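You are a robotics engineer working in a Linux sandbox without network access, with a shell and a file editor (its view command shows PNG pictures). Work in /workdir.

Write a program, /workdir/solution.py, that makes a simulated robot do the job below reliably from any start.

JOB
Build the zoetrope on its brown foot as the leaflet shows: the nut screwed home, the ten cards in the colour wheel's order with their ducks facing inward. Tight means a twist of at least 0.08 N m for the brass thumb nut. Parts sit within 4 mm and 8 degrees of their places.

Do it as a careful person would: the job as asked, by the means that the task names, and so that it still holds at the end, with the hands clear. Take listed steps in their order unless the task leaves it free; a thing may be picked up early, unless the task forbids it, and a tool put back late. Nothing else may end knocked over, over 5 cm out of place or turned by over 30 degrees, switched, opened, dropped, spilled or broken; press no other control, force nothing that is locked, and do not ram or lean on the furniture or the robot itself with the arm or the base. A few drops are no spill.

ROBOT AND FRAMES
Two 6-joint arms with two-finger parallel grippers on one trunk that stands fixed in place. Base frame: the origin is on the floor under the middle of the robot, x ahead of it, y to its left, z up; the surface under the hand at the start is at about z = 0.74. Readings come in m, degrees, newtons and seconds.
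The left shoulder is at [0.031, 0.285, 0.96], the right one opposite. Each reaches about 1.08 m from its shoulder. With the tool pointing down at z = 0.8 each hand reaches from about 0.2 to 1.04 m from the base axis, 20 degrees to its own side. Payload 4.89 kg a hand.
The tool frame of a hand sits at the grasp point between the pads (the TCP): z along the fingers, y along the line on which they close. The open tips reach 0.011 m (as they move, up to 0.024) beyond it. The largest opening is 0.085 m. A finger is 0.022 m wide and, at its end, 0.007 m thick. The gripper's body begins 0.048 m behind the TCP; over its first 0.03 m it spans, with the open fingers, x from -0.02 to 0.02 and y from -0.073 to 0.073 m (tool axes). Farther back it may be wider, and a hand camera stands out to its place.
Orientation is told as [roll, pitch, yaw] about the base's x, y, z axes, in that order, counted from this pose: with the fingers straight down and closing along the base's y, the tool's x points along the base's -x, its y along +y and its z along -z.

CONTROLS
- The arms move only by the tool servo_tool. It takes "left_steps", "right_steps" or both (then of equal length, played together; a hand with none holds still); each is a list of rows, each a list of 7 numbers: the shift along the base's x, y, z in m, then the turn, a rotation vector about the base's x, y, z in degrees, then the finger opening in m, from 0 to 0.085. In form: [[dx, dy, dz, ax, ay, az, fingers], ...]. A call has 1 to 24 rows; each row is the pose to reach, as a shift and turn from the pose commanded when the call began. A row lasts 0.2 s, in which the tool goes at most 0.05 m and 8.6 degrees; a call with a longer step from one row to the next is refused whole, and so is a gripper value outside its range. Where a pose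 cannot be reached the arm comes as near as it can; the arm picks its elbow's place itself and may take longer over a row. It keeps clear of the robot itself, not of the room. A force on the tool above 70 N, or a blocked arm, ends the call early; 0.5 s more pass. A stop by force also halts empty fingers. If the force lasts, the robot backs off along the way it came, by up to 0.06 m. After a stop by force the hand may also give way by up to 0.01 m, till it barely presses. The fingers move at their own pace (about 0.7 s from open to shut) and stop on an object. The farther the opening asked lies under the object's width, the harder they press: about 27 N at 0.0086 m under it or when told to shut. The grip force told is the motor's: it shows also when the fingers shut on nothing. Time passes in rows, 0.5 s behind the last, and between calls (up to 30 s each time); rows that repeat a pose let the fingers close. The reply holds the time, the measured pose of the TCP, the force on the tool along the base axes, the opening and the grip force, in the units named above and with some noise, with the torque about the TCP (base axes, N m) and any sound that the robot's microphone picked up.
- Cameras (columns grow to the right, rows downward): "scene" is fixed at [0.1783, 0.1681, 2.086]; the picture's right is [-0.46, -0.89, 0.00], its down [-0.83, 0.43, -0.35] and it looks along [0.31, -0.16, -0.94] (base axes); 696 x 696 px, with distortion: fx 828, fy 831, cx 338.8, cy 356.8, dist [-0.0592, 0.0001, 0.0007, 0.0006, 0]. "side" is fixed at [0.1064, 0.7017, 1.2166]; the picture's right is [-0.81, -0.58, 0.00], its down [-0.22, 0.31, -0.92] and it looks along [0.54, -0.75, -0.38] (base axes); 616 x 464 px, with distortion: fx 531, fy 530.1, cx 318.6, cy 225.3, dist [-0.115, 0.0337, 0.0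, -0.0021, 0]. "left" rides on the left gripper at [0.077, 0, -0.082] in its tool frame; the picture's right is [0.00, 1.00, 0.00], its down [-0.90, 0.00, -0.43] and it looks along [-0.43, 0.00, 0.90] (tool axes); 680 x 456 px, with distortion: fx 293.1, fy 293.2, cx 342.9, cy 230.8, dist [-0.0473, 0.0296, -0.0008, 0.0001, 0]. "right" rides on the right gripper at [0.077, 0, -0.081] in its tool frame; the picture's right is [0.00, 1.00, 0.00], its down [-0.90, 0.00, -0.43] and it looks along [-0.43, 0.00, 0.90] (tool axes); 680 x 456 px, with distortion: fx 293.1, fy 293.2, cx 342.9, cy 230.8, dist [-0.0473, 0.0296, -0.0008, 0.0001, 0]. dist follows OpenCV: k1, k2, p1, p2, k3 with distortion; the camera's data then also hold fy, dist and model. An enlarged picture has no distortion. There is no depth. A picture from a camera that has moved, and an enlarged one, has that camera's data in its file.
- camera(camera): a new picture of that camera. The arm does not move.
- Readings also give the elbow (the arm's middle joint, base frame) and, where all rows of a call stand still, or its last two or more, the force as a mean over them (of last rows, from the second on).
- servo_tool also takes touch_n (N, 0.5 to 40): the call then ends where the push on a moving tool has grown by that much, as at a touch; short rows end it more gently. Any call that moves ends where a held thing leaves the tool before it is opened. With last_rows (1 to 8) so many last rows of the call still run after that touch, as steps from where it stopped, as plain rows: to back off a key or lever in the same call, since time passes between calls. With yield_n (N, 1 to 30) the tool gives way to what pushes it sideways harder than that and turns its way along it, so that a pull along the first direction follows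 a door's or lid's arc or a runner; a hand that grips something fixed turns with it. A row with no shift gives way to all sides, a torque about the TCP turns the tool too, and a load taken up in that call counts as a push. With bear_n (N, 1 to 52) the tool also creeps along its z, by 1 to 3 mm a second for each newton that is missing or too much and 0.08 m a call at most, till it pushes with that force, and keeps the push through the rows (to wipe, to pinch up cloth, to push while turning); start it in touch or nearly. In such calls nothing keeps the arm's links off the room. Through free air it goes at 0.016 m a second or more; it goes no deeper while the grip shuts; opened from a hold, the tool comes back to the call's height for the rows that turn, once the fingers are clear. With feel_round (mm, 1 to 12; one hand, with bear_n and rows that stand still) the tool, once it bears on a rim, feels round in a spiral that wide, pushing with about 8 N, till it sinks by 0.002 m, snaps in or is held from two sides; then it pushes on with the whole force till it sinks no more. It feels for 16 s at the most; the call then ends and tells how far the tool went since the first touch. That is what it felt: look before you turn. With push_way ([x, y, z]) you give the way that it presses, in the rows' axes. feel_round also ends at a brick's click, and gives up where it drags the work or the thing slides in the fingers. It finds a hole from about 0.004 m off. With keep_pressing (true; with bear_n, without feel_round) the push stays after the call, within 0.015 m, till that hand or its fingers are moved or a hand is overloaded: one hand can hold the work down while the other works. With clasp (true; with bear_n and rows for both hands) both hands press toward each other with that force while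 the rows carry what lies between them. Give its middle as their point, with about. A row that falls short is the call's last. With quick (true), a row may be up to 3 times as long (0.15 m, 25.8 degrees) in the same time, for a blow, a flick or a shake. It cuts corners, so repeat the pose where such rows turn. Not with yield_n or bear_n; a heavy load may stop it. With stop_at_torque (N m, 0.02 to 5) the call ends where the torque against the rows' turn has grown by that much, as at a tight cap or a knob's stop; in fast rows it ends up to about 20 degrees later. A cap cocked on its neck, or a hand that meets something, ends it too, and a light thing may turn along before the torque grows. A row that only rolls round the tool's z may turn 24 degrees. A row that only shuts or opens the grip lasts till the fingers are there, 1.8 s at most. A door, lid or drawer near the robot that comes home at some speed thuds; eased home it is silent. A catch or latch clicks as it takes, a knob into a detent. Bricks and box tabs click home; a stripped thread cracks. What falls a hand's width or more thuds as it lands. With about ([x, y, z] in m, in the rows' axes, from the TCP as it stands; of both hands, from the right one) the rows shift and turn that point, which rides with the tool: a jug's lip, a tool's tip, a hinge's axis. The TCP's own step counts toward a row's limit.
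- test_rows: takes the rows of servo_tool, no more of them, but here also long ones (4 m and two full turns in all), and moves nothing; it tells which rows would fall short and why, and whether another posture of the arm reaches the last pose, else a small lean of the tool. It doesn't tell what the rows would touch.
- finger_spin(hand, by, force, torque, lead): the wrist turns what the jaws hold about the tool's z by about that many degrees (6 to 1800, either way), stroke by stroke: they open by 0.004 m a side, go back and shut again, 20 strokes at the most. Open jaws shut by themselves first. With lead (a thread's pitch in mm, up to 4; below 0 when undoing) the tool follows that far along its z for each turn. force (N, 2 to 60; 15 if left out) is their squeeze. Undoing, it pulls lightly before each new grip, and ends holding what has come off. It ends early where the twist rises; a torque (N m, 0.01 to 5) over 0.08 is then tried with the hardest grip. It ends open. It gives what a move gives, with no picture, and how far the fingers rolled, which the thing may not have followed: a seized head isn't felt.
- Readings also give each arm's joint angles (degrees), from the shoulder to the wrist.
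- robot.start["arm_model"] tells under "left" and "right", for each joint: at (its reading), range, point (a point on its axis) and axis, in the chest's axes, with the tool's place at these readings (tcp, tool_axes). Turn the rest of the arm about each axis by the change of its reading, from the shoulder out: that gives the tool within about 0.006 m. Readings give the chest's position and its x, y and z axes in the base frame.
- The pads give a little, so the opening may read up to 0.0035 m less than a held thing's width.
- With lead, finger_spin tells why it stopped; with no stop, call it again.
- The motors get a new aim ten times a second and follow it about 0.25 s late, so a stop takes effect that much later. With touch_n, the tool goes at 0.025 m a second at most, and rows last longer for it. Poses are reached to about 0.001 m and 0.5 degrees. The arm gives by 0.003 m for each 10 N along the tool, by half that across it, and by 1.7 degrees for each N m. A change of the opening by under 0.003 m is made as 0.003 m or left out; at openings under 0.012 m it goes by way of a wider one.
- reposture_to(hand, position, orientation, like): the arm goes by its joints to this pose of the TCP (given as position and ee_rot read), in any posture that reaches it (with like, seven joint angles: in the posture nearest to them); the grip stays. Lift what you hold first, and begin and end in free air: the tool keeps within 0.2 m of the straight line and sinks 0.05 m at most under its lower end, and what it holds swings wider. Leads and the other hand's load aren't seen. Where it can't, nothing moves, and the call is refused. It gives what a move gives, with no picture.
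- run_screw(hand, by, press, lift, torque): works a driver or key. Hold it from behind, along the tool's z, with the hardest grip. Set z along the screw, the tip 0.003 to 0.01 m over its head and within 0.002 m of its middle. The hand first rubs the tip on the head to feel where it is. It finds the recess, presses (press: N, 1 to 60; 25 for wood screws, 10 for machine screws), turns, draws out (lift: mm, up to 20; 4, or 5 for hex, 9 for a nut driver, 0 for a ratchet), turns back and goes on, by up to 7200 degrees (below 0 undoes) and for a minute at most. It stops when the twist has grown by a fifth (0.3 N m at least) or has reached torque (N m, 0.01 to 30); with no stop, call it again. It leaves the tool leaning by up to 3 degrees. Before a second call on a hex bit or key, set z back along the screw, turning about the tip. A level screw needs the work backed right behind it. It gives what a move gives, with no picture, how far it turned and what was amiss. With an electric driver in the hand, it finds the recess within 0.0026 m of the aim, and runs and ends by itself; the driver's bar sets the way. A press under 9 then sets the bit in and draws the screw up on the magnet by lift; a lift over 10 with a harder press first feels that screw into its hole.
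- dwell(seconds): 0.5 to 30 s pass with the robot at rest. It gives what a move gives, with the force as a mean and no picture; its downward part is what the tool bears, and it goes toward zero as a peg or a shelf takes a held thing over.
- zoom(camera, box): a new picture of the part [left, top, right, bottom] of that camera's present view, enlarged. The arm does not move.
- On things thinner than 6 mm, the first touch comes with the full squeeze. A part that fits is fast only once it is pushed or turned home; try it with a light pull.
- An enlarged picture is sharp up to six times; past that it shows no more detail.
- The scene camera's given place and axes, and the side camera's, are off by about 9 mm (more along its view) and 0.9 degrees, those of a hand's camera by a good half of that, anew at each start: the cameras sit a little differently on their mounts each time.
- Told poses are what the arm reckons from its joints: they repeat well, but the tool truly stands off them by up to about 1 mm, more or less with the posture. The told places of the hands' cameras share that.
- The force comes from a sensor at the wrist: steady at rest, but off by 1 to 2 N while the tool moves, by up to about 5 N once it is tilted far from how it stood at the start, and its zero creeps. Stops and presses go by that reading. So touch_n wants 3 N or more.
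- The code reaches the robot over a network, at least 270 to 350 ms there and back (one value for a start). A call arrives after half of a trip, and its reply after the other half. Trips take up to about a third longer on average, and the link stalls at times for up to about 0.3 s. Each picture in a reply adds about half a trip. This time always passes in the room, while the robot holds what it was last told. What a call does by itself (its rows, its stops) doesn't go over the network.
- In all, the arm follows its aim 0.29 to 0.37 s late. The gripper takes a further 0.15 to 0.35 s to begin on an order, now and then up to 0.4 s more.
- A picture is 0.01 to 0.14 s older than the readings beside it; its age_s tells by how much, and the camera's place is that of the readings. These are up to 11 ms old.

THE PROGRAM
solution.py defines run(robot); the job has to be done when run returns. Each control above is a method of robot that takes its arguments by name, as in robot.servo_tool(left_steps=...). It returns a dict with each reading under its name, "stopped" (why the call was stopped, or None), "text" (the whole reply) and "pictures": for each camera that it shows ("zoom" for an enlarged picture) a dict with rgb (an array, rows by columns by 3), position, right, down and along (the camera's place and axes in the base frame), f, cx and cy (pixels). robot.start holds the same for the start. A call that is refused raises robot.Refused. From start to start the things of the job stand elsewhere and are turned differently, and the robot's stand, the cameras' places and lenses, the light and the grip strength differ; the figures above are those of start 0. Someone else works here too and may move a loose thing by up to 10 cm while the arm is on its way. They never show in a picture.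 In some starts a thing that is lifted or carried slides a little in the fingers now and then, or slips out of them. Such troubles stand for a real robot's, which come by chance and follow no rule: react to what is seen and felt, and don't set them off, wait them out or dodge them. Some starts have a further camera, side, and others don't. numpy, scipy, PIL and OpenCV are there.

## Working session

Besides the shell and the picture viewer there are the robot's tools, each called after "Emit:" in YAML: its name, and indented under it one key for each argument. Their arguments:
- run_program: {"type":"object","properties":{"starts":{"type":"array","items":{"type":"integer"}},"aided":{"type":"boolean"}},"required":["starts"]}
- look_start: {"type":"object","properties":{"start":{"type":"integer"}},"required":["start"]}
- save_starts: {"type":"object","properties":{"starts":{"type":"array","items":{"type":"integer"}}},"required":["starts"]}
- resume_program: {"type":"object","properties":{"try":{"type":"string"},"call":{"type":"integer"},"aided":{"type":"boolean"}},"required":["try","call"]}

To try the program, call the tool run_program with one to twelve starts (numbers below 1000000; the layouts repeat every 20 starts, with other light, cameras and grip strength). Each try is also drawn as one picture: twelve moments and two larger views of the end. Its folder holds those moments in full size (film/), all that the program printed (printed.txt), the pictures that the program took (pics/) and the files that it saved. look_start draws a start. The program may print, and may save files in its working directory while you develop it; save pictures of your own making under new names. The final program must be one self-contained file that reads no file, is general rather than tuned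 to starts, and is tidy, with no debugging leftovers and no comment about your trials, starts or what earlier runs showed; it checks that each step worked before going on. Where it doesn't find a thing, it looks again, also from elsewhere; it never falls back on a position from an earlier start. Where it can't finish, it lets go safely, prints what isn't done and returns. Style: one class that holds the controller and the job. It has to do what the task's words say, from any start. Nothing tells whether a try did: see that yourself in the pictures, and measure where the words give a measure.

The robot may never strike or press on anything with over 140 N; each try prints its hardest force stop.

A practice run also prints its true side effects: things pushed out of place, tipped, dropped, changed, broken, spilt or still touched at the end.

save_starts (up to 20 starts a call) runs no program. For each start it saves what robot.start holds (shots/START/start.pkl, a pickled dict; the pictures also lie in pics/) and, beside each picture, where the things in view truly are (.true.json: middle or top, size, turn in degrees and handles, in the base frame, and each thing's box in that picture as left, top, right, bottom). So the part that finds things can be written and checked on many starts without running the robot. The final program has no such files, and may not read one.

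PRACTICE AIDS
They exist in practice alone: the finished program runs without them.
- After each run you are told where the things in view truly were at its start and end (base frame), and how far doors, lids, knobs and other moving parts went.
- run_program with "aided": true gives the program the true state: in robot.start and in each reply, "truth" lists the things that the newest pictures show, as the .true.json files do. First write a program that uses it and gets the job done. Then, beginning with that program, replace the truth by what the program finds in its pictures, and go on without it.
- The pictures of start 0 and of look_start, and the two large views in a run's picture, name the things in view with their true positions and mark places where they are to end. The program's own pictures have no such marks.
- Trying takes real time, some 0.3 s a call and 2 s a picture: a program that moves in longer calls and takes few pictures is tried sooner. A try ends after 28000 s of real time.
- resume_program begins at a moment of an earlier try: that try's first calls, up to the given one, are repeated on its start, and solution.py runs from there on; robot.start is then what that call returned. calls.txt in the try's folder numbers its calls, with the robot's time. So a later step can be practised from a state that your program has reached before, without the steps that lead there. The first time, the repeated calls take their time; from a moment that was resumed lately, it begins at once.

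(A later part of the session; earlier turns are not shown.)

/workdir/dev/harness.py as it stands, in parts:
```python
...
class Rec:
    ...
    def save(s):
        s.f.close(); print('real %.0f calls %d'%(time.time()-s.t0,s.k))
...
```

```bash
cd /workdir/runs/039_start5231; sed -n '380,904p' calls.txt | awk '{printf "%s:%s:%s ", $1,$2,substr($4,1,2)} END {print ""}' | fold -w 220 | head -60; ls pics/*.png | sed 's/pics\///; s/.png//' | tr '\n' ' ' | cut -c1-4000; cat pics/958_zoom.json
```

```text
380:776.5:se 381:778.2:se 382:780.0:se 383:781.8:se 384:784.1:se 385:788.4:se 386:788.7:zo 387:789.3:zo 388:793.6:se 389:793.9:zo 390:794.4:zo 391:798.1:se 392:798.5:zo 393:799.0:zo 394:802.7:se 395:803.0:zo 396:803.6:zo
 397:807.3:se 398:807.6:zo 399:808.2:zo 400:811.9:se 401:812.2:zo 402:812.8:zo 403:822.0:se 404:822.3:zo 405:822.8:zo 406:826.5:se 407:826.9:zo 408:827.4:zo 409:831.1:se 410:831.5:zo 411:832.0:zo 412:835.7:se 413:836.0:z
o 414:836.6:zo 415:840.3:se 416:840.6:zo 417:841.2:zo 418:854.7:se 419:855.0:zo 420:859.3:se 421:861.0:se 422:862.7:se 423:864.2:se 424:869.4:se 425:869.7:zo 426:870.2:zo 427:873.9:se 428:874.3:zo 429:874.8:zo 430:878.5:
se 431:878.9:zo 432:879.4:zo 433:883.1:se 434:883.4:zo 435:884.0:zo 436:887.7:se 437:888.0:zo 438:888.5:zo 439:897.6:se 440:897.9:zo 441:898.4:zo 442:902.1:se 443:902.5:zo 444:903.0:zo 445:906.7:se 446:907.0:zo 447:907.5
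:zo 448:911.3:se 449:911.6:zo 450:912.1:zo 451:915.9:se 452:916.2:zo 453:916.7:zo 454:930.7:se 455:931.1:zo 456:935.2:se 457:936.9:se 458:938.6:se 459:940.2:se 460:945.3:se 461:945.6:zo 462:946.2:zo 463:949.9:se 464:950.
2:zo 465:950.7:zo 466:954.5:se 467:954.8:zo 468:955.3:zo 469:959.0:se 470:959.4:zo 471:959.9:zo 472:963.6:se 473:963.9:zo 474:964.5:zo 475:973.3:se 476:973.6:zo 477:974.2:zo 478:977.9:se 479:978.2:zo 480:978.8:zo 481:982
.5:se 482:982.8:zo 483:983.3:zo 484:987.0:se 485:987.4:zo 486:987.9:zo 487:991.6:se 488:992.0:zo 489:992.5:zo 490:1005.9:se 491:1006.2:zo 492:1010.7:se 493:1012.6:se 494:1014.3:se 495:1015.9:se 496:1021.0:se 497:1021.3:z
o 498:1021.9:zo 499:1025.6:se 500:1025.9:zo 501:1026.5:zo 502:1030.2:se 503:1030.5:zo 504:1031.0:zo 505:1034.8:se 506:1035.1:zo 507:1035.6:zo 508:1039.3:se 509:1039.7:zo 510:1040.2:zo 511:1048.9:se 512:1049.3:zo 513:1049
.8:zo 514:1053.5:se 515:1053.9:zo 516:1054.4:zo 517:1058.1:se 518:1058.4:zo 519:1059.0:zo 520:1062.7:se 521:1063.0:zo 522:1063.5:zo 523:1067.2:se 524:1067.6:zo 525:1068.1:zo 526:1082.8:se 527:1083.2:zo 528:1087.5:se 529:
1089.4:se 530:1091.6:se 531:1093.1:se 532:1098.2:se 533:1098.5:zo 534:1099.1:zo 535:1102.8:se 536:1103.1:zo 537:1103.7:zo 538:1107.4:se 539:1107.7:zo 540:1108.2:zo 541:1111.9:se 542:1112.3:zo 543:1112.8:zo 544:1116.5:se 
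545:1116.8:zo 546:1117.4:zo 547:1126.2:se 548:1126.5:zo 549:1127.1:zo 550:1130.8:se 551:1131.1:zo 552:1131.7:zo 553:1135.3:se 554:1135.7:zo 555:1136.2:zo 556:1139.9:se 557:1140.3:zo 558:1140.8:zo 559:1144.5:se 560:1144.8
:zo 561:1145.4:zo 562:1159.6:se 563:1160.0:zo 564:1164.2:se 565:1165.9:se 566:1167.7:se 567:1169.2:se 568:1174.3:se 569:1174.6:zo 570:1175.2:zo 571:1178.9:se 572:1179.2:zo 573:1179.7:zo 574:1183.4:se 575:1183.8:zo 576:11
84.3:zo 577:1188.0:se 578:1188.3:zo 579:1188.9:zo 580:1192.6:se 581:1192.9:zo 582:1193.5:zo 583:1202.0:se 584:1202.4:zo 585:1202.9:zo 586:1206.6:se 587:1207.0:zo 588:1207.5:zo 589:1211.2:se 590:1211.5:zo 591:1212.1:zo 59
2:1215.8:se 593:1216.1:zo 594:1216.7:zo 595:1220.3:se 596:1220.7:zo 597:1221.2:zo 598:1235.4:se 599:1235.8:zo 600:1240.1:se 601:1241.4:se 602:1243.1:se 603:1245.3:se 604:1246.8:se 605:1251.9:se 606:1252.3:zo 607:1252.8:z
o 608:1256.5:se 609:1256.8:zo 610:1257.4:zo 611:1261.1:se 612:1261.4:zo 613:1262.0:zo 614:1265.7:se 615:1266.0:zo 616:1266.5:zo 617:1270.2:se 618:1270.6:zo 619:1271.1:zo 620:1279.5:se 621:1279.8:zo 622:1280.4:zo 623:1284
.1:se 624:1284.4:zo 625:1284.9:zo 626:1288.6:se 627:1289.0:zo 628:1289.5:zo 629:1293.2:se 630:1293.5:zo 631:1294.1:zo 632:1297.8:se 633:1298.1:zo 634:1298.7:zo 635:1312.8:se 636:1314.0:se 637:1314.3:zo 638:1318.8:se 639:
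1320.3:se 640:1322.0:se 641:1323.5:se 642:1328.8:se 643:1329.2:zo 644:1329.7:zo 645:1333.4:se 646:1333.8:zo 647:1334.3:zo 648:1338.0:se 649:1338.3:zo 650:1338.9:zo 651:1342.6:se 652:1342.9:zo 653:1343.4:zo 654:1347.1:se 
655:1347.5:zo 656:1348.0:zo 657:1356.5:se 658:1356.9:zo 659:1357.4:zo 660:1361.1:se 661:1361.5:zo 662:1362.0:zo 663:1365.7:se 664:1366.0:zo 665:1366.6:zo 666:1370.3:se 667:1370.6:zo 668:1371.1:zo 669:1374.8:se 670:1375.2
:zo 671:1375.7:zo 672:1389.9:se 673:1391.0:se 674:1391.4:zo 675:1395.5:se 676:1397.2:se 677:1398.9:se 678:1400.5:se 679:1405.8:se 680:1406.1:zo 681:1406.7:zo 682:1410.4:se 683:1410.7:zo 684:1411.2:zo 685:1414.9:se 686:14
15.3:zo 687:1415.8:zo 688:1419.5:se 689:1419.8:zo 690:1420.3:zo 691:1424.0:se 692:1424.4:zo 693:1424.9:zo 694:1433.4:se 695:1433.7:zo 696:1434.2:zo 697:1437.9:se 698:1438.3:zo 699:1438.8:zo 700:1442.5:se 701:1442.8:zo 70
2:1443.4:zo 703:1447.1:se 704:1447.4:zo 705:1448.0:zo 706:1451.7:se 707:1452.0:zo 708:1452.5:zo 709:1467.4:se 710:1467.7:zo 711:1472.1:se 712:1473.6:se 713:1475.5:se 714:1477.0:se 715:1482.2:se 716:1482.5:zo 717:1483.0:z
o 718:1486.7:se 719:1487.0:zo 720:1487.6:zo 721:1491.3:se 722:1491.6:zo 723:1492.2:zo 724:1495.9:se 725:1496.2:zo 726:1496.8:zo 727:1500.4:se 728:1500.8:zo 729:1501.3:zo 730:1510.2:se 731:1510.5:zo 732:1511.0:zo 733:1514
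.7:se 734:1515.1:zo 735:1515.6:zo 736:1519.3:se 737:1519.6:zo 738:1520.2:zo 739:1523.9:se 740:1524.2:zo 741:1524.7:zo 742:1528.5:se 743:1528.9:zo 744:1529.4:zo 745:1543.5:se 746:1543.8:zo 747:1547.9:se 748:1549.6:se 749:
1551.4:se 750:1552.9:se 751:1558.0:se 752:1558.3:zo 753:1558.9:zo 754:1562.6:se 755:1562.9:zo 756:1563.5:zo 757:1567.2:se 758:1567.5:zo 759:1568.0:zo 760:1571.7:se 761:1572.1:zo 762:1572.6:zo 763:1576.3:se 764:1576.6:zo 
765:1577.2:zo 766:1585.7:se 767:1586.0:zo 768:1586.6:zo 769:1590.3:se 770:1590.6:zo 771:1591.1:zo 772:1594.8:se 773:1595.2:zo 774:1595.7:zo 775:1599.4:se 776:1599.8:zo 777:1600.3:zo 778:1604.0:se 779:1604.3:zo 780:1604.9
:zo 781:1618.8:se 782:1619.2:zo 783:1623.3:se 784:1625.0:se 785:1627.2:se 786:1628.7:se 787:1633.8:se 788:1634.1:zo 789:1634.7:zo 790:1638.4:se 791:1638.7:zo 792:1639.3:zo 793:1643.0:se 794:1643.3:zo 795:1643.8:zo 796:16
47.5:se 797:1647.9:zo 798:1648.4:zo 799:1652.1:se 800:1652.4:zo 801:1653.0:zo 802:1661.8:se 803:1662.2:zo 804:1662.7:zo 805:1666.4:se 806:1666.7:zo 807:1667.3:zo 808:1671.0:se 809:1671.3:zo 810:1671.9:zo 811:1675.6:se 81
2:1675.9:zo 813:1676.5:zo 814:1680.2:se 815:1680.5:zo 816:1681.0:zo 817:1696.6:se 818:1697.8:se 819:1698.1:zo 820:1702.5:se 821:1704.2:se 822:1706.3:se 823:1707.8:se 824:1713.0:se 825:1713.3:zo 826:1713.8:zo 827:1717.5:s
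e 828:1717.9:zo 829:1718.4:zo 830:1722.1:se 831:1722.5:zo 832:1723.0:zo 833:1726.7:se 834:1727.0:zo 835:1727.6:zo 836:1731.3:se 837:1731.6:zo 838:1732.2:zo 839:1741.2:se 840:1741.5:zo 841:1742.1:zo 842:1745.8:se 843:1746
.1:zo 844:1746.7:zo 845:1750.4:se 846:1750.7:zo 847:1751.2:zo 848:1754.9:se 849:1755.3:zo 850:1755.8:zo 851:1759.5:se 852:1759.9:zo 853:1760.4:zo 854:1776.0:se 855:1777.1:se 856:1777.5:zo 857:1781.7:se 858:1783.4:se 859:
1785.3:se 860:1786.8:se 861:1792.0:se 862:1792.3:zo 863:1792.8:zo 864:1796.5:se 865:1796.9:zo 866:1797.4:zo 867:1801.1:se 868:1801.5:zo 869:1802.0:zo 870:1805.7:se 871:1806.1:zo 872:1806.6:zo 873:1810.3:se 874:1810.6:zo 
875:1811.2:zo 876:1820.0:se 877:1820.3:zo 878:1820.8:zo 879:1824.5:se 880:1824.9:zo 881:1825.4:zo 882:1829.1:se 883:1829.4:zo 884:1830.0:zo 885:1833.7:se 886:1834.0:zo 887:1834.5:zo 888:1838.2:se 889:1838.6:zo 890:1839.1
:zo 891:1854.0:se 892:1855.1:se 893:1855.5:zo 894:1859.6:se 895:1860.9:se 896:1862.7:se 897:1866.3:se 898:1868.5:se 899:1874.0:se 900:1876.4:se 901:1878.3:se 902:1880.6:se 903:1881.9:se 904:1886.9:se 
000_left 000_right 000_scene 000_side 003_zoom 006_zoom 008_zoom 011_zoom 014_zoom 018_zoom 022_zoom 025_zoom 027_zoom 030_zoom 033_zoom 037_zoom 041_zoom 043_zoom 046_zoom 048_zoom 051_zoom 052_zoom 054_zoom 055_zoom 058_zoom 059_zoom 065_zoom 066_zoom 080_zoom 081_zoom 085_zoom 086_zoom 088_zoom 089_zoom 096_zoom 109_zoom 110_zoom 112_zoom 113_zoom 117_zoom 118_zoom 125_zoom 127_zoom 139_zoom 140_zoom 144_zoom 145_zoom 147_zoom 148_zoom 154_zoom 155_zoom 167_zoom 168_zoom 170_zoom 244_zoom 245_zoom 248_zoom 249_zoom 251_zoom 252_zoom 254_zoom 255_zoom 258_zoom 259_zoom 261_zoom 262_zoom 265_zoom 266_zoom 268_zoom 274_zoom 278_zoom 279_zoom 280_zoom 290_zoom 293_zoom 298_zoom 299_zoom 300_zoom 309_zoom 311_zoom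 316_zoom 317_zoom 318_zoom 327_zoom 329_zoom 335_zoom 336_zoom 337_zoom 348_zoom 350_zoom 355_zoom 356_zoom 357_zoom 368_zoom 370_zoom 375_zoom 376_zoom 377_zoom 388_zoom 390_zoom 395_zoom 396_zoom 397_zoom 407_zoom 409_zoom 414_zoom 415_zoom 416_zoom 424_zoom 427_zoom 435_zoom 436_zoom 438_zoom 439_zoom 441_zoom 442_zoom 444_zoom 445_zoom 447_zoom 448_zoom 450_zoom 452_zoom 454_zoom 455_zoom 457_zoom 458_zoom 460_zoom 461_zoom 463_zoom 464_zoom 466_zoom 467_zoom 469_zoom 476_zoom 477_zoom 479_zoom 480_zoom 482_zoom 483_zoom 485_zoom 486_zoom 488_zoom 489_zoom 491_zoom 492_zoom 495_zoom 496_zoom 498_zoom 499_zoom 501_zoom 502_zoom 504_zoom 505_zoom 507_zoom 513_zoom 514_zoom 517_zoom 518_zoom 520_zoom 521_zoom 523_zoom 524_zoom 526_zoom 527_zoom 529_zoom 530_zoom 532_zoom 533_zoom 535_zoom 536_zoom 538_zoom 539_zoom 541_zoom 542_zoom 545_zoom 551_zoom 552_zoom 554_zoom 555_zoom 557_zoom 558_zoom 560_zoom 561_zoom 563_zoom 564_zoom 566_zoom 567_zoom 569_zoom 570_zoom 572_zoom 573_zoom 576_zoom 577_zoom 579_zoom 580_zoom 582_zoom 588_zoom 589_zoom 591_zoom 592_zoom 594_zoom 595_zoom 597_zoom 598_zoom 601_zoom 602_zoom 604_zoom 605_zoom 607_zoom 608_zoom 610_zoom 611_zoom 613_zoom 614_zoom 616_zoom 617_zoom 619_zoom 625_zoom 626_zoom 629_zoom 630_zoom 632_zoom 633_zoom 635_zoom 636_zoom 638_zoom 639_zoom 641_zoom 642_zoom 644_zoom 645_zoom 647_zoom 648_zoom 650_zoom 651_zoom 653_zoom 654_zoom 656_zoom 664_zoom 665_zoom 667_zoom 668_zoom 670_zoom 671_zoom 673_zoom 674_zoom 676_zoom 677_zoom 679_zoom 680_zoom 682_zoom 683_zoom 685_zoom 686_zoom 688_zoom 689_zoom 691_zoom 692_zoom 696_zoom 702_zoom 703_zoom 705_zoom 706_zoom 708_zoom 709_zoom 711_zoom 712_zoom 714_zoom 715_zoom 717_zoom 718_zoom 720_zoom 721_zoom 723_zoom 724_zoom 726_zoom 727_zoom 729_zoom 730_zoom 734_zoom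 740_zoom 741_zoom 743_zoom 744_zoom 746_zoom 747_zoom 749_zoom 750_zoom 752_zoom 753_zoom 755_zoom 756_zoom 758_zoom 759_zoom 761_zoom 762_zoom 764_zoom 765_zoom 767_zoom 768_zoom 771_zoom 777_zoom 778_zoom 780_zoom 781_zoom 783_zoom 784_zoom 786_zoom 787_zoom 789_zoom 790_zoom 792_zoom 793_zoom 795_zoom 796_zoom 798_zoom 799_zoom 801_zoom 802_zoom 804_zoom 805_zoom 807_zoom 814_zoom 815_zoom 817_zoom 818_zoom 820_zoom 821_zoom 823_zoom 824_zoom 826_zoom 827_zoom 829_zoom 830_zoom 832_zoom 833_zoom 835_zoom 836_zoom 838_zoom 839_zoom 841_zoom 842_zoom 844_zoom 851_zoom 852_zoom 854_zoom 855_zoom 857_zoom 858_zoom 860_zoom 861_zoom 863_zoom 864_zoom 866_zoom 867_zoom 869_zoom 870_zoom 872_zoom 873_zoom 875_zoom 876_zoom 878_zoom 879_zoom 882_zoom 888_zoom 889_zoom 891_zoom 892_zoom 895_zoom 896_zoom 898_zoom 899_zoom 901_zoom 902_zoom 904_zoom 905_zoom 907_zoom 908_zoom 910_zoom 911_zoom 913_zoom 914_zoom 916_zoom 917_zoom 920_zoom 926_zoom 927_zoom 929_zoom 930_zoom 932_zoom 933_zoom 935_zoom 936_zoom 938_zoom 939_zoom 942_zoom 943_zoom 945_zoom 946_zoom 948_zoom 949_zoom 951_zoom 952_zoom 954_zoom 955_zoom 958_zoom 
{"position": [0.6708, -0.2912, 0.9613], "right": [-0.0272, 0.9996, 0.0034], "down": [0.9827, 0.0261, 0.1832], "along": [0.183, 0.0084, -0.9831], "f": 287.6, "cx": 342.6, "cy": 230.0, "age_s": 0.024}
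```

```bash
cd /workdir/dev; cat src/b_robot.py
```

```text
# ---------------------------------------------------------------- the gripper's shape

def tip_reach(opening):
    """How far the fingertips reach beyond the tool point."""
    return float(np.interp(opening, [0.025, 0.04, 0.055, 0.07, 0.085], [0.0245, 0.0233, 0.0208, 0.017, 0.0112]))


def top_grip(depth=CARD_PINCH, yaw=0.0):
    """The tool pose, in a card's frame, that pinches its upper end so deep."""
    return tool_pose([0, 0, CARD_HEIGHT - depth + tip_reach(0)], yaw)


def finger_boxes(opening):
    """Boxes round the fingers and their links: lower and upper corner in the tool's frame."""
    tip, inner = tip_reach(opening), opening / 2
    one_side = [((-0.011, inner, tip - 0.040), (0.011, inner + 0.008, tip)),
                ((-0.011, inner, tip - 0.040), (0.011, inner + 0.015, tip - 0.008)),
                ((-0.018, inner, tip - 0.055), (0.018, inner + 0.024, tip - 0.032)),
                ((-0.020, 0.0, -0.080), (0.020, 0.5 * inner + 0.052, tip - 0.052))]
    return [np.sort(np.array(box) * [1, side, 1], 0) for box in one_side for side in (-1, 1)]


def box_corners(box):
    return np.array([[x, y, z] for x in box[:, 0] for y in box[:, 1] for z in box[:, 2]])


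def other_hand(hand):
    return HANDS[1 - HANDS.index(hand)]


def thickness_of(name):
    """How thick a part is where it is gripped; a card may also be taken by its width or its length."""
    flat = {"band": BAND_OUTER - BAND_INNER, "card": CARD_THICKNESS, "width": CARD_WIDTH, "length": CARD_HEIGHT}
    return flat.get(name) or 2 * PARTS[name].radius


def opening_for(name):
    special = {"disc": 0.044, "band": 0.024, "card": 0.018, "width": 0.046, "length": 0.08}
    return special.get(name) or thickness_of(name) + 0.012


def squeeze_for(name):
    """The opening to ask for in a grip; edge to edge, a card is squeezed only lightly."""
    return thickness_of(name) - 0.0035 if name in ("width", "length") else 0.0


def grips(name, place):
    """The tool poses in which a part can be taken and mounted, each with a cost."""
    if name == "band":
        wall = [(BAND_OUTER + BAND_INNER) / 2, 0, BAND_HEIGHT - BAND_PINCH]
        tips = [(pose(wall, turn(pitch=outward)) @ tool_pose((0, 0, 0), yaw, 0, lean), 0.05 * outward + 0.1 * abs(lean))
                for outward in (0, 12) for lean in (0, -15, 15) for yaw in (-90, 90)]
    else:
        leans = np.array((0, -15, 15, -30, 30) if name == "disc" else (0, -8, -16, -24))
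        corners = 0.011 * np.sin(np.radians(leans))
        tips = [(tool_pose([-1.2 * corner, 0, max(PARTS[name].pinch, abs(corner) + 0.0005)], pitch=lean),
                 0.04 * abs(lean) + 0.3 * (lean != 0)) for lean, corner in zip(leans, corners)]
    options = [(place @ pose(rotation=turn(yaw)) @ tip @ pose([0, 0, -tip_reach(0)]), cost) for tip, cost in tips
               for yaw in range(0, 360, 10 if name == "band" else 15)]
    return [(tool, cost) for tool, cost in options if tilt_of(tool) > STEEPEST]


def askew(name, place):
    """By how many degrees a thing is tilted from lying flat, the right way up where it has one."""
    up = place[2, 1] if name in CARD_HOLDS else place[2, 2]
    over = 0.97 if name in CARD_HOLDS else -1.0 if name in ("disc", "nut") else 1.0
    return np.degrees(np.arccos(np.clip(max(up, -over * up), -1, 1)))


def slanted_grips(name, place):
    """The tool poses that take a ring however it lies; those that hold it well and can set it upright cost least."""
    middle, lowest = apply(place, np.mean(PARTS[name].wall) * UP), apply(place, shape_of(name))[:, 2].min()
    tools = [tool_pose(middle, yaw, 0, lean)
             for lean in (0, -15, 15, -30, 30, -40, 46, 58) for yaw in range(0, 360, 10)]
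    options = []
    for tool in (tool for tool in tools if abs(tool[:3, 1] @ place[:3, 2]) < 0.1):
        hanging = askew(name, pose(rotation=DOWN) @ inverse(tool) @ place)
        cost = 0.02 * (180 - tilt_of(tool)) + 0.1 * max(0, hanging - 50)
        for aside, depth in product((0, -0.0085, 0.0085), (0.008, 0.004, 0.002)):
            tips = tool @ pose([aside, 0, depth])
            if tips[2, 3] - 0.011 * abs(tool[2, 0]) > lowest + 0.0005:
                options.append((tips @ pose([0, 0, -tip_reach(0)]), cost + 80 * abs(aside) + 0.002 / depth))
    return options


def edge_grips(name, middle, angles, shares):
    """The tool poses that take a card by its width or length, each with a cost.

    At an angle of 90 degrees the tool stands square on the card; shares tell where along the edges it grips.
    The fingertips go past the card; where what it lies on is in their way, the tool leans so that their corners bite.
    """
    frame = middle if name == "width" else middle @ pose(rotation=turn(pitch=90))
    half, tip = (CARD_WIDTH + CARD_HEIGHT - thickness_of(name)) / 2, tip_reach(opening_for(name))
    edge = apply(frame, spread(half, 0.001)[:, None] * UP)
    tips = np.vstack([box_corners(box) for box in finger_boxes(opening_for(name))[:2]])
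    options = []
    for angle, share, yaw in product(angles, shares, (90, -90)):
        tool = frame @ pose(share * half * UP, turn(roll=angle)) @ tool_pose([0, 0, tip - 0.008], yaw)
        if tilt_of(tool) < STEEPEST:
            continue
        corners = apply(tool, tips)
        gap = min(0, (corners[:, 2] - terrain(corners, True)).min() / -tool[2, 2])
        local = apply(inverse(tool @ pose(gap * UP)), edge)
        depths = np.where(np.abs(local[:, 0]) < 0.011, tip - local[:, 2], -1)
        deep = (depths > 0.004).sum() > 4
        if deep or abs(wrap(angle, 90)) > 12 and depths.max() > -0.0005 and 3 < depths.argmax() < len(edge) - 4:
            options.append((tool @ pose(min(0, gap + 0.0012) * UP), 0.02 * (180 - tilt_of(tool)) + 0.5 * (not deep)))
    return options


def face_grips(middle, spins, yaws, shares, slants):
    """The tool poses that pinch a card's faces over an edge, each with a cost; at no spin that edge is the top."""
    options = []
    for spin, yaw, share, slant, depth in product(spins, yaws, shares, slants, (CARD_PINCH, 0.02, 0.015, 0.011)):
        along, up = (CARD_HEIGHT, CARD_WIDTH) if spin % 180 else (CARD_WIDTH, CARD_HEIGHT)
        spot = [share * (along / 2 - 0.011), 0, up / 2 - depth]
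        tips = pose(rotation=turn(pitch=spin)) @ pose(spot, turn(pitch=slant))
        options.append((middle @ tips @ tool_pose(tip_reach(0) * UP, yaw), 0.01 / depth + 0.02 * abs(slant)))
    return options


def between_pads(name, held):
    """A round part's pose in the tool's frame once the pads have squared it and, unless it is the band, centred it."""
    axis, tips = held[:3, 2] * [1, 0, 1] / np.hypot(held[0, 2], held[2, 2]), tip_reach(0) * UP
    origin = tips + Rotation.from_rotvec(np.cross(held[:3, 2], axis)).apply(held[:3, 3] - tips)
    return pose(origin * [1, name == "band", 1], np.c_[np.cross([0, 1.0, 0], axis), [0, 1, 0], axis])


def under_drum(points):
    """Whether any of these points, counted from the foot of the spindle, has the drum over it."""
    return bool(((np.linalg.norm(points[:, :2], axis=1) < DISC_RADIUS + 0.003) & (points[:, 2] < DRUM)).any())


def slot_pose(drum, way):
    """The pose for a card in the slot nearest to this bearing: duck inward, leaning in a little."""
    step = 36 * round((way - bearing(drum[:3, 0])) / 36)
    return drum @ pose(rotation=turn(step)) @ SLOT @ pose(rotation=turn(roll=SEATED_LEAN)) @ inverse(PIVOT)


class Zoetrope:
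    """The controller of both arms and the job."""

    def __init__(self, robot):
        self.robot = robot
        self.state = robot.start
        self.grid = grid_outline()
        self.opening = {hand: WIDE for hand in HANDS}
        self.told_mount = {hand: inverse(self.told_tool(hand)) @ make_view(robot.start["pictures"][hand]).told
                           for hand in HANDS}
        self.mount = dict(self.told_mount)
        self.gains = {hand: np.ones(3, np.float32) for hand in HANDS}
        self.board = {}
        self.held = {hand: None for hand in HANDS}
        self.load = {}
        self.survey = []
        self.axis = FOOT_PLACE.copy()
        self.likely = {}
        self.loose = {}
        self.order = []
        self.rack = {}
        self.slots = {}
        self.standing = {}
        self.last_seen = {}
        self.last_place = np.zeros(3)
        self.failed = []
        self.done = []

    # ------------------------------------------------------------ moving

    def told_tool(self, hand):
        roll, pitch, yaw = self.state[hand + "_ee_rot"]
        return tool_pose(self.state[hand + "_position"], yaw, roll, pitch)

    def tool(self, hand):
        return inverse(self.board[hand]) @ self.told_tool(hand)

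    def play(self, hand, path, **options):
        """Runs the tool through poses of the board's frame; returns why it stopped early, if it did."""
        origin = self.told_tool(hand)
        path = [self.board[hand] @ place for place in path]
        for first in range(0, len(path), 24):
            rows = [[*(place[:3, 3] - origin[:3, 3]),
                     *Rotation.from_matrix(place[:3, :3] @ origin[:3, :3].T).as_rotvec(degrees=True),
                     self.opening[hand]] for place in path[first:first + 24]]
            carriers = [carrier for carrier in HANDS if self.loaded(carrier)]
            self.state = self.robot.servo_tool(**{hand + "_steps": np.array(rows).tolist()}, **options)
            if carriers:
                self.last_place = self.carried(carriers[0])[:3, 3]
            if self.state["stopped"]:
                self.say(hand, 'STOP ' + self.state["stopped"][:110])  #DBG
                return self.state["stopped"]
            origin = path[first:first + 24][-1]
        return None

    def move(self, hand, *goals, step=0.04, settle=1, **options):
        """Goes to each goal in a straight line, turning the wrist the way that keeps within its range."""
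        path, here = [], self.tool(hand)
        for goal in goals:
            start, end = (np.r_[place[:3, 3], tool_angles(place)] for place in (here, goal))
            way = end - start
            degrees = np.hypot(abs(way[3]) + abs(way[4]), way[5])
            count = int(np.ceil(max(1, np.linalg.norm(way[:3]) / step, degrees / 7.5)))
            path += [tool_pose(row[:3], *row[3:]) for row in np.linspace(start, end, count + 1)[1:]]
            here = goal
        return self.play(hand, path + path[-1:] * settle, **options)

    def set_fingers(self, hand, opening):
        self.opening[hand] = opening
        self.held[hand] = None
        self.state = self.robot.servo_tool(**{hand + "_steps": [[0, 0, 0, 0, 0, 0, opening]] * 2})

    def width(self, hand):
        return self.state[hand + "_grip_width"]

    def holds(self, hand, name):
        """Whether the fingers press on something as thick as this."""
        least = thickness_of(name) - 0.0015 if squeeze_for(name) else max(thickness_of(name) - 0.0045, 0.0012)
        return least < self.width(hand) < thickness_of(name) + 0.003 and self.state[hand + "_finger_force"] > 2.5

    def loaded(self, hand):
        """Whether a hand still holds what it took."""
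        return self.held[hand] is not None and self.holds(hand, self.load[hand])

    def carried(self, hand):
        """The pose of the thing in a hand."""
        return self.tool(hand) @ self.held[hand]

    def rise(self, hand, height):
        """The present tool pose, raised to at least this height."""
        here = self.tool(hand)
        return shifted(here, UP * max(0, height - here[2, 3]))

    def posture(self, hand, tool):
        """How much farther from its shoulder the arm could put this tool pose, and how its wrist is twisted there."""
        told = self.board[hand] @ tool
        wrist = told[:3, 3] - 0.242 * told[:3, 2] - [0.06, 0.42 * SIDE[hand], 0.96]
        offset = np.degrees(np.arcsin(0.134 / max(np.hypot(*wrist[:2]), 0.2)))
        across = heading(bearing(wrist) + SIDE[hand] * offset + 90)
        link = np.cross(told[:3, 2], across)
        link /= np.linalg.norm(link)
        yaw = tool_angles(tool)[0]
        return (0.817 - np.linalg.norm(wrist + 0.134 * SIDE[hand] * across - 0.1 * link),
                yaw - wrap(yaw - bearing(-link @ told[:3, :3])))

    def spare_reach(self, hand, tool):
        return self.posture(hand, tool)[0]

    def twist(self, hand, tool):
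        return abs(self.posture(hand, tool)[1])

    def within_reach(self, hand, tool):
        """The same pose, drawn toward the shoulder as far as it needs."""
        shoulder = apply(inverse(self.board[hand]), [0.06, 0.42 * SIDE[hand], 0])
        inward = (shoulder - tool[:3, 3]) * [1, 1, 0]
        while self.spare_reach(hand, tool) < 0.015:
            tool = shifted(tool, 0.005 * inward / np.linalg.norm(inward))
        return tool

    def park(self, hand, *places):
        """Takes a hand off to its own side, clear of the other hand and of these poses."""
        y = 0.3 + max(0, *(SIDE[hand] * place[1, 3] for place in (self.tool(other_hand(hand)), *places)))
        self.move(hand, self.within_reach(hand, self.rise(hand, 0.18)),
                  tool_pose([-0.1, y * SIDE[hand], 0.23]), settle=0)

    def travel(self, hand, goal, height=0.16, apart=0.26, **options):
        """Goes up to a clear height, over to the goal and down to it, with the other arm out of the way."""
        gap = (goal - self.tool(other_hand(hand)))[:2, 3]
        if np.linalg.norm(gap) < apart or SIDE[hand] * gap[1] < 0:
            self.park(other_hand(hand), goal)
        over = shifted(goal, UP * max(0, height - goal[2, 3]))
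        return self.move(hand, self.within_reach(hand, self.rise(hand, height)),
                         self.within_reach(hand, over), goal, **options)

    def viewpoint(self, hand, camera, yaw=0.0, roll=0.0, pitch=0.0):
        """The tool pose that puts the hand's camera at this place."""
        tool = tool_pose((0, 0, 0), yaw, roll, pitch)
        return shifted(tool, camera - apply(tool, self.mount[hand][:3, 3]))

    # ------------------------------------------------------------ looking

    def snap(self, hand, part=None):
        """A balanced picture from a hand's camera, or a part of its view, with its pose in the board's frame."""
        view = make_view(self.robot.zoom(camera=hand, box=part or [0, 0, 680, 456])["pictures"]["zoom"])
        view.tool = inverse(self.board[hand]) @ view.told @ inverse(self.told_mount[hand])
        view.pose = view.tool @ self.mount[hand]
        view.hidden = np.zeros(view.rgb.shape[:2], np.float32)
        for box in finger_boxes(self.state[hand + "_grip_width"]):
            corners = np.clip(project(view, apply(view.tool, box_corners(box))), -9999, 9999)
            cv2.fillConvexPoly(view.hidden, cv2.convexHull(corners.astype(np.int32)), 1.0)
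        gains = None if part else balance(view)
        if gains is not None:
            self.gains[hand] = gains.astype(np.float32)
        view.rgb *= self.gains[hand]
        return view

    def register(self, hand, view, reaches=(0.004, 0.002, 0.001)):
        """Corrects a view's pose, and with it the board's place for this arm, by the mat's grid."""
        slack = reaches[0] * np.array([1, 1, 1, 100, 100, 100])
        change, agree, _ = fit_outline([view], self.grid, np.eye(4), slack, reaches, find_lines)
        if agree < 100:
            return False
        view.pose, view.tool = inverse(change) @ view.pose, inverse(change) @ view.tool
        self.board[hand] = self.board[hand] @ change
        return True

    def look(self, hand):
        view = self.snap(hand)
        self.register(hand, view)
        return view

    def close_up(self, hand, view, point, half):
        """An enlarged picture of what lies within half of a point of the view just taken."""
        size = np.clip(half * view.f / ((point - view.pose[:3, 3]) @ view.pose[:3, 2]) / 228, 1 / 6, 1)
        size = size * np.array([340, 228])
        middle = np.clip(project(view, point), size, [680, 456] - size)
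        return self.snap(hand, np.r_[middle - size, middle + size].astype(int).tolist())

    # ------------------------------------------------------------ board and cameras

    def rough_board(self, views):
        """The pose of the mat-sized rectangle that holds the most blue."""
        step, best = 0.005, (-np.inf, None)
        flat = plane_points(np.zeros(3), (0.65, 0.85), step)
        for yaw in range(-44, 45, 2):
            frame = pose([0.7, 0, 0.74 + BOARD_THICKNESS], turn(yaw))
            points = apply(frame, flat)
            blue = sum(np.nan_to_num((blueness(sample(view.rgb, project(view, points))) > 0.1) * 1.0)
                       for view in views)
            score = cv2.blur(blue, tuple(int(2 * half / step) | 1 for half in MAT[::-1]))
            if score.max() > best[0]:
                best = score.max(), frame @ pose(flat.reshape(-1, 3)[score.argmax()])
        return best[1]

    def lock_on_grid(self, hand, view):
        """Finds the grid from a rough guess, and the right cell of it by the mat's rim."""
        fits = [fit_outline([view], self.grid, pose([x, y, 0]), [0.02, 0.02, 0.01, 1, 1, 3],
                            (0.02, 0.012, 0.006, 0.002), find_lines)
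                for x in (0, -0.017, 0.017) for y in (0, -0.017, 0.017)]
        change, agree, _ = max(fits, key=lambda fit: fit[1])
        if agree < 150:
            return False
        flat = plane_points(np.zeros(3), MAT + 0.1, 0.005)
        pixels = project(view, apply(change, flat))
        blue = (blueness(sample(view.rgb, pixels, 0.0)) > 0.1) - 0.1
        blue *= in_sight(view, pixels)
        cells = [CELL * (i, j) for i in (0, -1, 1) for j in (0, -1, 1, -2, 2)]
        cell = max(cells, key=lambda shift: blue[(np.abs(flat[..., :2] - shift) < MAT).all(-1)].sum())
        change = change @ pose([*cell, 0])
        view.pose, view.tool = inverse(change) @ view.pose, inverse(change) @ view.tool
        self.board[hand] = self.board[hand] @ change
        return self.register(hand, view)

    def calibrate(self, hand):
        """Finds the board, and how the camera truly sits on the hand, from views with the wrist turned."""
        side = SIDE[hand]
        for x, y in ((-0.02, 0.2), (-0.08, 0.15), (0.02, 0.25)):
            self.move(hand, self.within_reach(hand, tool_pose([x, y * side, 0.27])))
            views = [self.snap(hand)]
            if self.lock_on_grid(hand, views[0]):
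                break
        else:
            raise RuntimeError("the mat's grid was not found")
        self.survey.append(views[0])
        views = []
        middle = self.within_reach(hand, tool_pose([-0.03, 0.09 * side, 0.2]))[:3, 3]
        for angles in ((0, 0, 0), (0, 22, 0), (0, -22, 0), (100 * side, 0, 0), (-100 * side, 0, 0)):
            self.move(hand, tool_pose(middle, *angles), settle=2)
            view = self.snap(hand)
            if self.register(hand, view, (0.018, 0.01, 0.004, 0.002, 0.001)):
                views.append(view)
                if len(views) > 2:
                    self.solve_mount(hand, views)
        if len(views) < 4:
            raise RuntimeError(f"the {hand} camera could not be calibrated")
        self.survey += views

    def solve_mount(self, hand, views):
        tools = [view.told @ inverse(self.told_mount[hand]) for view in views]
        board = self.board[hand]

        def misses(change):
            mount, frame = self.told_mount[hand] @ motion(change[:6]), board @ motion(change[6:])
            errors = [six_of(inverse(frame @ view.pose) @ tool @ mount) for tool, view in zip(tools, views)]
            return np.r_[(np.array(errors) / np.repeat([0.0003, 0.001], 3)).ravel(), change[:6] / 0.01]

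        fit = least_squares(misses, np.zeros(12), x_scale=0.001, loss="soft_l1")
        self.mount[hand] = self.told_mount[hand] @ motion(fit.x[:6])
        self.board[hand] = board @ motion(fit.x[6:])

    def set_up(self):
        pictures = self.robot.start["pictures"]
        board = self.rough_board([make_view(pictures[name]) for name in ("left", "right", "scene")])
        self.board = {hand: board for hand in HANDS}
        self.park("right")
        for hand in HANDS:
            self.calibrate(hand)
            self.park(hand)

    def say(self, hand, *text):  #DBG
        t = self.tool(hand); l = self.state  #DBG
        print('[%d %.0fs]' % (getattr(self.robot, 'k', 0), l['time_s']), hand[0], *text, '| tcp', (t[:3, 3] * 1000).round(1), tool_angles(t).round(1), 'F', l[hand + '_wrist_force'], 'w', l[hand + '_grip_width'])  #DBG
```

```bash
cd /workdir/dev; cat src/a_search.py
```

```text
# ---------------------------------------------------------------- a card that has fallen

CARD_MIDDLE = pose([0, 0, CARD_HEIGHT / 2])


def card_likeness(view, colour):
    """How well each pixel suits a card's colour, however pale; colours that fill the view count for little."""
    light, red, blue = tones(cv2.GaussianBlur(view.rgb, (0, 0), 1.0))
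    known = np.array(COLOURS[colour][0])
    share = np.clip((red * known[0] + blue * known[1]) / (known @ known + 1e-6), 0.5, 1.3)
    like = np.exp(-((red - share * known[0]) ** 2 + (blue - share * known[1]) ** 2) / 0.2 ** 2)
    bins = tuple(np.clip((tone + 2) / step, 0, 59).astype(int)
                 for tone, step in ((light, 0.15), (red, 0.07), (blue, 0.07)))
    counts = np.zeros((60, 60, 60))
    np.add.at(counts, bins, 1.0 / like.size)
    common = uniform_filter(counts, 3)[bins] * 27
    return (like / (1 + (common / 0.06) ** 2) * (1 - view.hidden)).astype(np.float32)


def soften(views, images, size):
    return [cv2.GaussianBlur(image, (0, 0), size * view.f / 0.25) for view, image in zip(views, images)]


def card_rim(inset=0.0, step=0.004):
    """A card's edges round its middle."""
    half = [CARD_WIDTH / 2 - inset, 0, CARD_HEIGHT / 2 - inset]
    corners = np.array([[-1, 0, -1], [-1, 0, 1], [1, 0, 1], [1, 0, -1]]) * half
    return np.vstack([segment(corners[k - 1], corners[k], step) for k in range(4)])


def card_scores(views, images, places):
    """How well the card's colour ends at its edges, for each of many poses of its middle."""
    inside, outside = card_rim(0.004, 0.007)[:, :3], card_rim(-0.005, 0.009)[:, :3]
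    inside = inside[np.abs(inside[:, 2]) > 0.02]
    total = 0.0
    for view, image in zip(views, images):
        sight = places[:, :3, 3] - view.pose[:3, 3]
        facing = np.abs((sight * places[:, :3, 1]).sum(1)) / np.linalg.norm(sight, axis=1)
        within, round_it = (sample(image, project(view, placed(places, points)), 0.0).mean(1)
                            for points in (inside, outside))
        total = total + np.sqrt(facing) * (within - round_it)
    return total / len(views)


def rough_cards(views, images, middle):
    """Rough poses for a card, round the places where all views show its colour."""
    soft, blurred = (soften(views, images, size) for size in (0.003, 0.01))
    points = np.concatenate([plane_points(np.r_[middle[:2], z], (0.18, 0.18), 0.006)
                             for z in np.arange(0, 0.09, 0.012)])
    votes = sum(np.sqrt(sample(image, project(view, points), 0.0)) for view, image in zip(views, blurred)).ravel()
    points = points.reshape(-1, 3)
    turns = np.array([pose(rotation=turn(yaw, roll) @ turn(pitch=spin)) for roll in range(0, 91, 18)
                      for yaw in range(0, 360, 20 if roll < 70 else 45 if roll < 90 else 360)
                      for spin in range(0, 180, 20)])
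    shifts = raster(*[spread(0.012, 0.012)] * 3, 0, 0, 0)
    for _ in range(4):
        peak = points[votes.argmax()]
        votes[np.linalg.norm((points - peak) * [1, 1, 0.4], axis=1) < 0.025] = 0
        places = (pose(peak) @ shifts[:, None] @ turns).reshape(-1, 4, 4)
        scores = np.concatenate([card_scores(views, soft, batch) for batch in np.array_split(places, 8)])
        for place in places[np.argsort(-scores)[:60:6]]:
            place = climb(partial(card_scores, views, soft), place, [0.005] * 3 + [10] * 3, (1, 1, 0.6, 0.6))
            yield climb(partial(card_scores, views, images), place, [0.005] * 3 + [10] * 3, (0.3, 0.3))


def flat_cards(views, middle):
    """Rough poses for a card that lies flat, by its edges alone: glare may have taken its colour."""
    def score(width, places):
        return sum(edge_scores(view, card_rim(step=0.009), places, width, FACING, True) for view in views)

    shifts, flat = spread(0.15, 0.006), pose(rotation=turn(roll=90))
    places = pose(middle * [1, 1, 0]) @ raster(shifts, shifts, 0.002, 0, 0, range(0, 180, 12)) @ flat
    places[:, 2, 3] += terrain(places[:, :3, 3], True)
    for peak in peaks_of(score(0.005, places), places[:, :3, 3], 0.015, 4):
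        yield climb(partial(score, 0.003), places[peak], [0.002, 0, 0.002, 0, 4, 0], (1, 1, 0.5))


def cut_corners(view, middle):
    """How much is missing from the corners at a card's lower end, less that at its upper end."""
    inward, missing = np.arange(-0.002, 0.0061, 0.00025), 0.0
    across, along = np.meshgrid(CARD_WIDTH / 2 - inward, CARD_HEIGHT / 2 - inward, indexing="ij")
    for side, end in product((-1, 1), (-1, 1)):
        points = apply(middle, np.stack([side * across, 0 * across, end * along], -1))
        level = np.log(sample(view.rgb, project(view, points), 0.0) + 30)
        inside = np.exp(-np.square((level - level[20:, 20:].mean((0, 1))) / 0.15).sum(-1))
        square = np.outer(inside[:, -6:].mean(1), inside[-6:].mean(0))
        clean = inside[18:, 18:].min() * (1 - inside[:3].mean()) * (1 - inside[:, :3].mean())
        missing -= end * clean * np.clip((square - inside)[:20, :20].sum() / 32, -0.5, 1.5)
    return missing


def right_way_round(views, colour, middle):
    """A card's pose, turned so that the duck is in front and its head up; and whether the views leave no doubt."""
    def tone(xs, zs):
        pixels = project(view, apply(middle, [[x, 0, z] for x in xs for z in zs]))
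        return np.array(tones(np.median(sample(view.rgb, pixels[None], 0.0), (0, 1))))

    def unlike(one, other):
        return ramp(np.linalg.norm((one - other) * [0.4, 1, 1]), 0.15, 0.35)

    front, up, xs = 0.0, 2.5 * middle[2, 2], spread(0.006, 0.002)
    for view in views:
        sight = apply(inverse(middle), view.pose[:3, 3])
        facing = sight[1] / np.linalg.norm(sight)
        ends = [tone((-0.015, 0.015), end * np.array([0.02, 0.022, 0.024])) for end in (-1, 1)]
        if max(colour_miss(end[1:], colour, 0.3) for end in ends) < 0.35 and abs(facing) > 0.2:
            lower, upper = (unlike(tone(xs, end * np.array([0.02, 0.022, 0.024])), ends[end > 0]) for end in (-1, 1))
            duck = unlike(tone(xs, spread(0.002, 0.001)), np.mean(ends, 0))
            front += facing * (2 * max(duck, lower, upper) - 1)
            up += 3 * abs(facing) * (upper - lower)
        up += facing ** 2 * cut_corners(view, middle)
    print('   way round: front %.2f up %.2f' % (front, up))  #DBG
    sure, (front, up) = bool(abs(front) > 0.5 and abs(up) > 1.5), np.copysign(1, [front, up])
    return middle @ np.diag([front * up, front, up, 1]), sure


def search_card(views, colour, middle, likely, taken):
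    """The pose of the middle of a card that lies anyhow near a place, and the share of its edges that is seen.

    likely holds poses to try as well, taken those of the other cards.
    """
    images, fits = [card_likeness(view, colour) for view in views], []
    for place in (*likely, *rough_cards(views, images, middle), *flat_cards(views, middle)):
        for _ in range(2):
            place, _, share = fit_outline(views, card_rim(step=0.002), place, [0.004] * 3 + [8] * 3,
                                          (0.004, 0.003, 0.002), edge_finder())
        share *= all(np.linalg.norm((place - other)[:3, 3]) > 0.009 for other in taken)
        fits.append((place, share, share ** 2 * card_scores(views, images, place[None])[0]))
    return best_of(fits)[:2]


# ---------------------------------------------------------------- a round part that has fallen

def shape_of(name):
    """Points on a thing's rims, in its own frame."""
    if name in CARD_HOLDS:
        return apply(CARD_MIDDLE, card_rim(step=0.006)[:, :3])
    if name == "band":
        rims = [(BAND_OUTER, 0), (BAND_OUTER, BAND_HEIGHT)]
    else:
        rims = [(PARTS[name].radius, height) for height in PARTS[name].wall]
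        rims += {"nut": [(NUT_BOSS, 0)], "disc": [(DISC_RADIUS, 0), (DISC_RADIUS, RIM)]}.get(name, [])
    return np.vstack([circle(*rim, 36)[:, :3] for rim in rims])


def upside_down(name, place):
    """A ring's or the band's pose once it is turned over with its wall staying in place."""
    return place @ pose((BAND_HEIGHT if name == "band" else sum(PARTS[name].wall)) * UP, turn(roll=180))


def peaks_of(scores, points, apart, count):
    """The indices of the best scores whose points lie apart."""
    for _ in range(count):
        yield scores.argmax()
        scores = np.where(np.linalg.norm(points - points[scores.argmax()], axis=1) < apart, -9, scores)


def silhouette_scores(views, levels, shape, width, places):
    """How much of a shape's silhouette runs along a change of colour, for each of many poses."""
    rims, total = placed(places, shape), 0.0
    for view, level in zip(views, levels):
        ways = np.cross(places[0, :3, 3] - view.pose[:3, 3], heading(np.arange(0, 360, 15)) @ view.pose[:3, :3].T)
        ways /= np.linalg.norm(ways, axis=1, keepdims=True)
        points = np.take_along_axis(rims, (rims @ ways.T).argmax(1)[..., None], 1)
        inside, outside = (sample(level, project(view, points + side * ways)) for side in (-width, width))
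        total = total + np.nan_to_num(np.tanh(np.linalg.norm(inside - outside, axis=-1) / 0.4)).mean(1)
    return total


def rough_rings(views, name, middle):
    """Rough poses for a bead, washer or nut, round the places where all views show its colour."""
    images = [(likeness(view.rgb, name) * (1 - view.hidden)).astype(np.float32) for view in views]
    core, surround = (soften(views, images, size) for size in (0.005, 0.018))
    sharp, soft = (soften(views, [np.log(view.rgb + 30) for view in views], size) for size in (0.0004, 0.001))
    points = np.concatenate([plane_points(np.r_[middle[:2], z], (0.16, 0.16), 0.004)
                             for z in np.arange(-0.01, 0.1, 0.008)])
    votes = sum(np.sqrt(sample(np.maximum(blob - round_it, 0), project(view, points), 0.0))
                for view, blob, round_it in zip(views, core, surround))
    points, centred = points.reshape(-1, 3), pose(-np.mean(PARTS[name].wall) * UP)
    wall = apply(centred, shape_of(name)[:72:2])
    rough = partial(silhouette_scores, views, soft, wall, 0.002)
    fine = partial(silhouette_scores, views, sharp, wall, 0.0008)
    turns = np.array([pose(rotation=lean) for lean in leanings([30, 60, 90], 20)])
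    shifts = raster(spread(0.004, 0.002), spread(0.004, 0.002), spread(0.009, 0.003), 0, 0, 0)
    for peak in peaks_of(votes.ravel(), points, 0.02, 4):
        places = (pose(points[peak]) @ shifts[:, None] @ turns).reshape(-1, 4, 4)
        level_first = rough(places) + 9 * (places[:, 2, 2] == 1)
        for start in peaks_of(level_first, places[:, :3, 2] ** 2, 0.2, 4):
            place = climb(rough, places[start], [0.0015] * 3 + [5, 5, 0], (1, 1))
            yield climb(fine, place, [0.001] * 3 + [5, 5, 0], (1, 1, 0.5)) @ centred


def rough_hoops(views, name, middle):
    """Rough poses for the band or the disc, by the ring of its red wall or of its dark slots."""
    def score(images, places):
        marks = [(weight, placed(places, circle(radius, 0, 20)[:, :3])) for radius, weight in rings]
        return sum(weight * sample(image, project(view, points), 0.0).mean(1)
                   for view, image in zip(views, images) for weight, points in marks)

    if name == "band":
        rings, height, images = [(BAND_OUTER, 1)], BAND_HEIGHT / 2, [likeness(view.rgb, name) for view in views]
    else:
        rings, height = [(SLOT_RADIUS, 1), (0.04, -1)], RIM
        images = [ramp(darkness(view.rgb, int(0.008 * view.f / 0.27) | 1), 0.1, 0.5) for view in views]
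    images = [(image * (1 - view.hidden)).astype(np.float32) for view, image in zip(views, images)]
    soft, blurred = (soften(views, images, size) for size in (0.002, 0.007))
    shifts = raster(spread(0.12, 0.015), spread(0.12, 0.015), np.arange(0, 0.13, 0.016), 0, 0, 0)
    places = np.array([pose(middle * [1, 1, 0]) @ shifts @ pose(rotation=lean)
                       for lean in leanings([20, 40, 60, 80], 30)])
    scores, places = np.concatenate([score(blurred, batch) for batch in places]), places.reshape(-1, 4, 4)
    rough = [climb(partial(score, blurred), places[peak], [0.007] * 3 + [7, 7, 0], (1, 1, 1, 0.5))
             for peak in peaks_of(scores, places[:, :3, 3] + 0.07 * places[:, :3, 2], 0.025, 20)]
    rough = np.array([climb(partial(score, soft), place, [0.003] * 3 + [3, 3, 0], (1, 1, 1, 0.5)) for place in rough])
    levels = soften(views, [np.log(view.rgb + 30) for view in views], 0.002)
    for place in rough[np.argsort(-score(soft, rough))[:4]] @ pose(-height * UP):
        yield place
        for width in (0.012, 0.006, 0.003):
            place = climb(partial(silhouette_scores, views, levels, 0.975 * shape_of(name), width), place,
                          [0.5 * width] * 3 + [500 * width] * 2 + [0], (1, 1, 0.5))
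        yield place


def search_round(views, name, middle, likely):
    """The best fit for a round part that lies anyhow near a place; likely holds poses to try as well."""
    fits = []
    for place in (*likely, *(rough_rings if name in RINGS else rough_hoops)(views, name, middle)):
        if name == "band":
            fits.append(fit_band(views, place, [0.01, 0.01, 0.01, 8, 8, 1e-3]))
        elif name == "disc":
            facing = sorted(views, key=lambda view: -view.pose[:3, 3] @ place[:3, 2])
            fits += [fit_disc(view, place, [0.006, 0.006, 0.008, 8, 8, 20]) for view in facing[:2]]
        else:
            fits += [fit_outline(views, ring_outline(name), guess, [0.002] * 3 + [8, 8, 1e-3],
                                 (0.002, 0.0015, 0.001, 0.0007), edge_finder())
                     for guess in (place, upside_down(name, place))[:1 + (name == "nut")]]
    return best_of(fits)
```

```bash
cd /workdir/runs/039_start5231/pics; python3 - <<'E'
from PIL import Image, ImageDraw
ids=[416,424,427,435,436,452,469,507,545,582,619,656,696,734,771,807,844,882,920,958]
W,H=400,268
im=Image.new('RGB',(W*4,H*5))
for k,i in enumerate(ids):
    p=Image.open(f'{i:03d}_zoom.png').convert('RGB').resize((W,H))
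    ImageDraw.Draw(p).text((4,4),str(i),fill=(255,0,0))
    im.paste(p,((k%4)*W,(k//4)*H))
im.save('/tmp/m5231a.png')
ids=[455,458,461,464,467,492,496,499,502,505,530,533,536,539,542,943,946,949,952,955]
im=Image.new('RGB',(W*4,H*5))
for k,i in enumerate(ids):
    p=Image.open(f'{i:03d}_zoom.png').convert('RGB').resize((W,H))
    ImageDraw.Draw(p).text((4,4),str(i),fill=(255,0,0))
    im.paste(p,((k%4)*W,(k//4)*H))
im.save('/tmp/m5231b.png')
E
```

```text
(no output)
```

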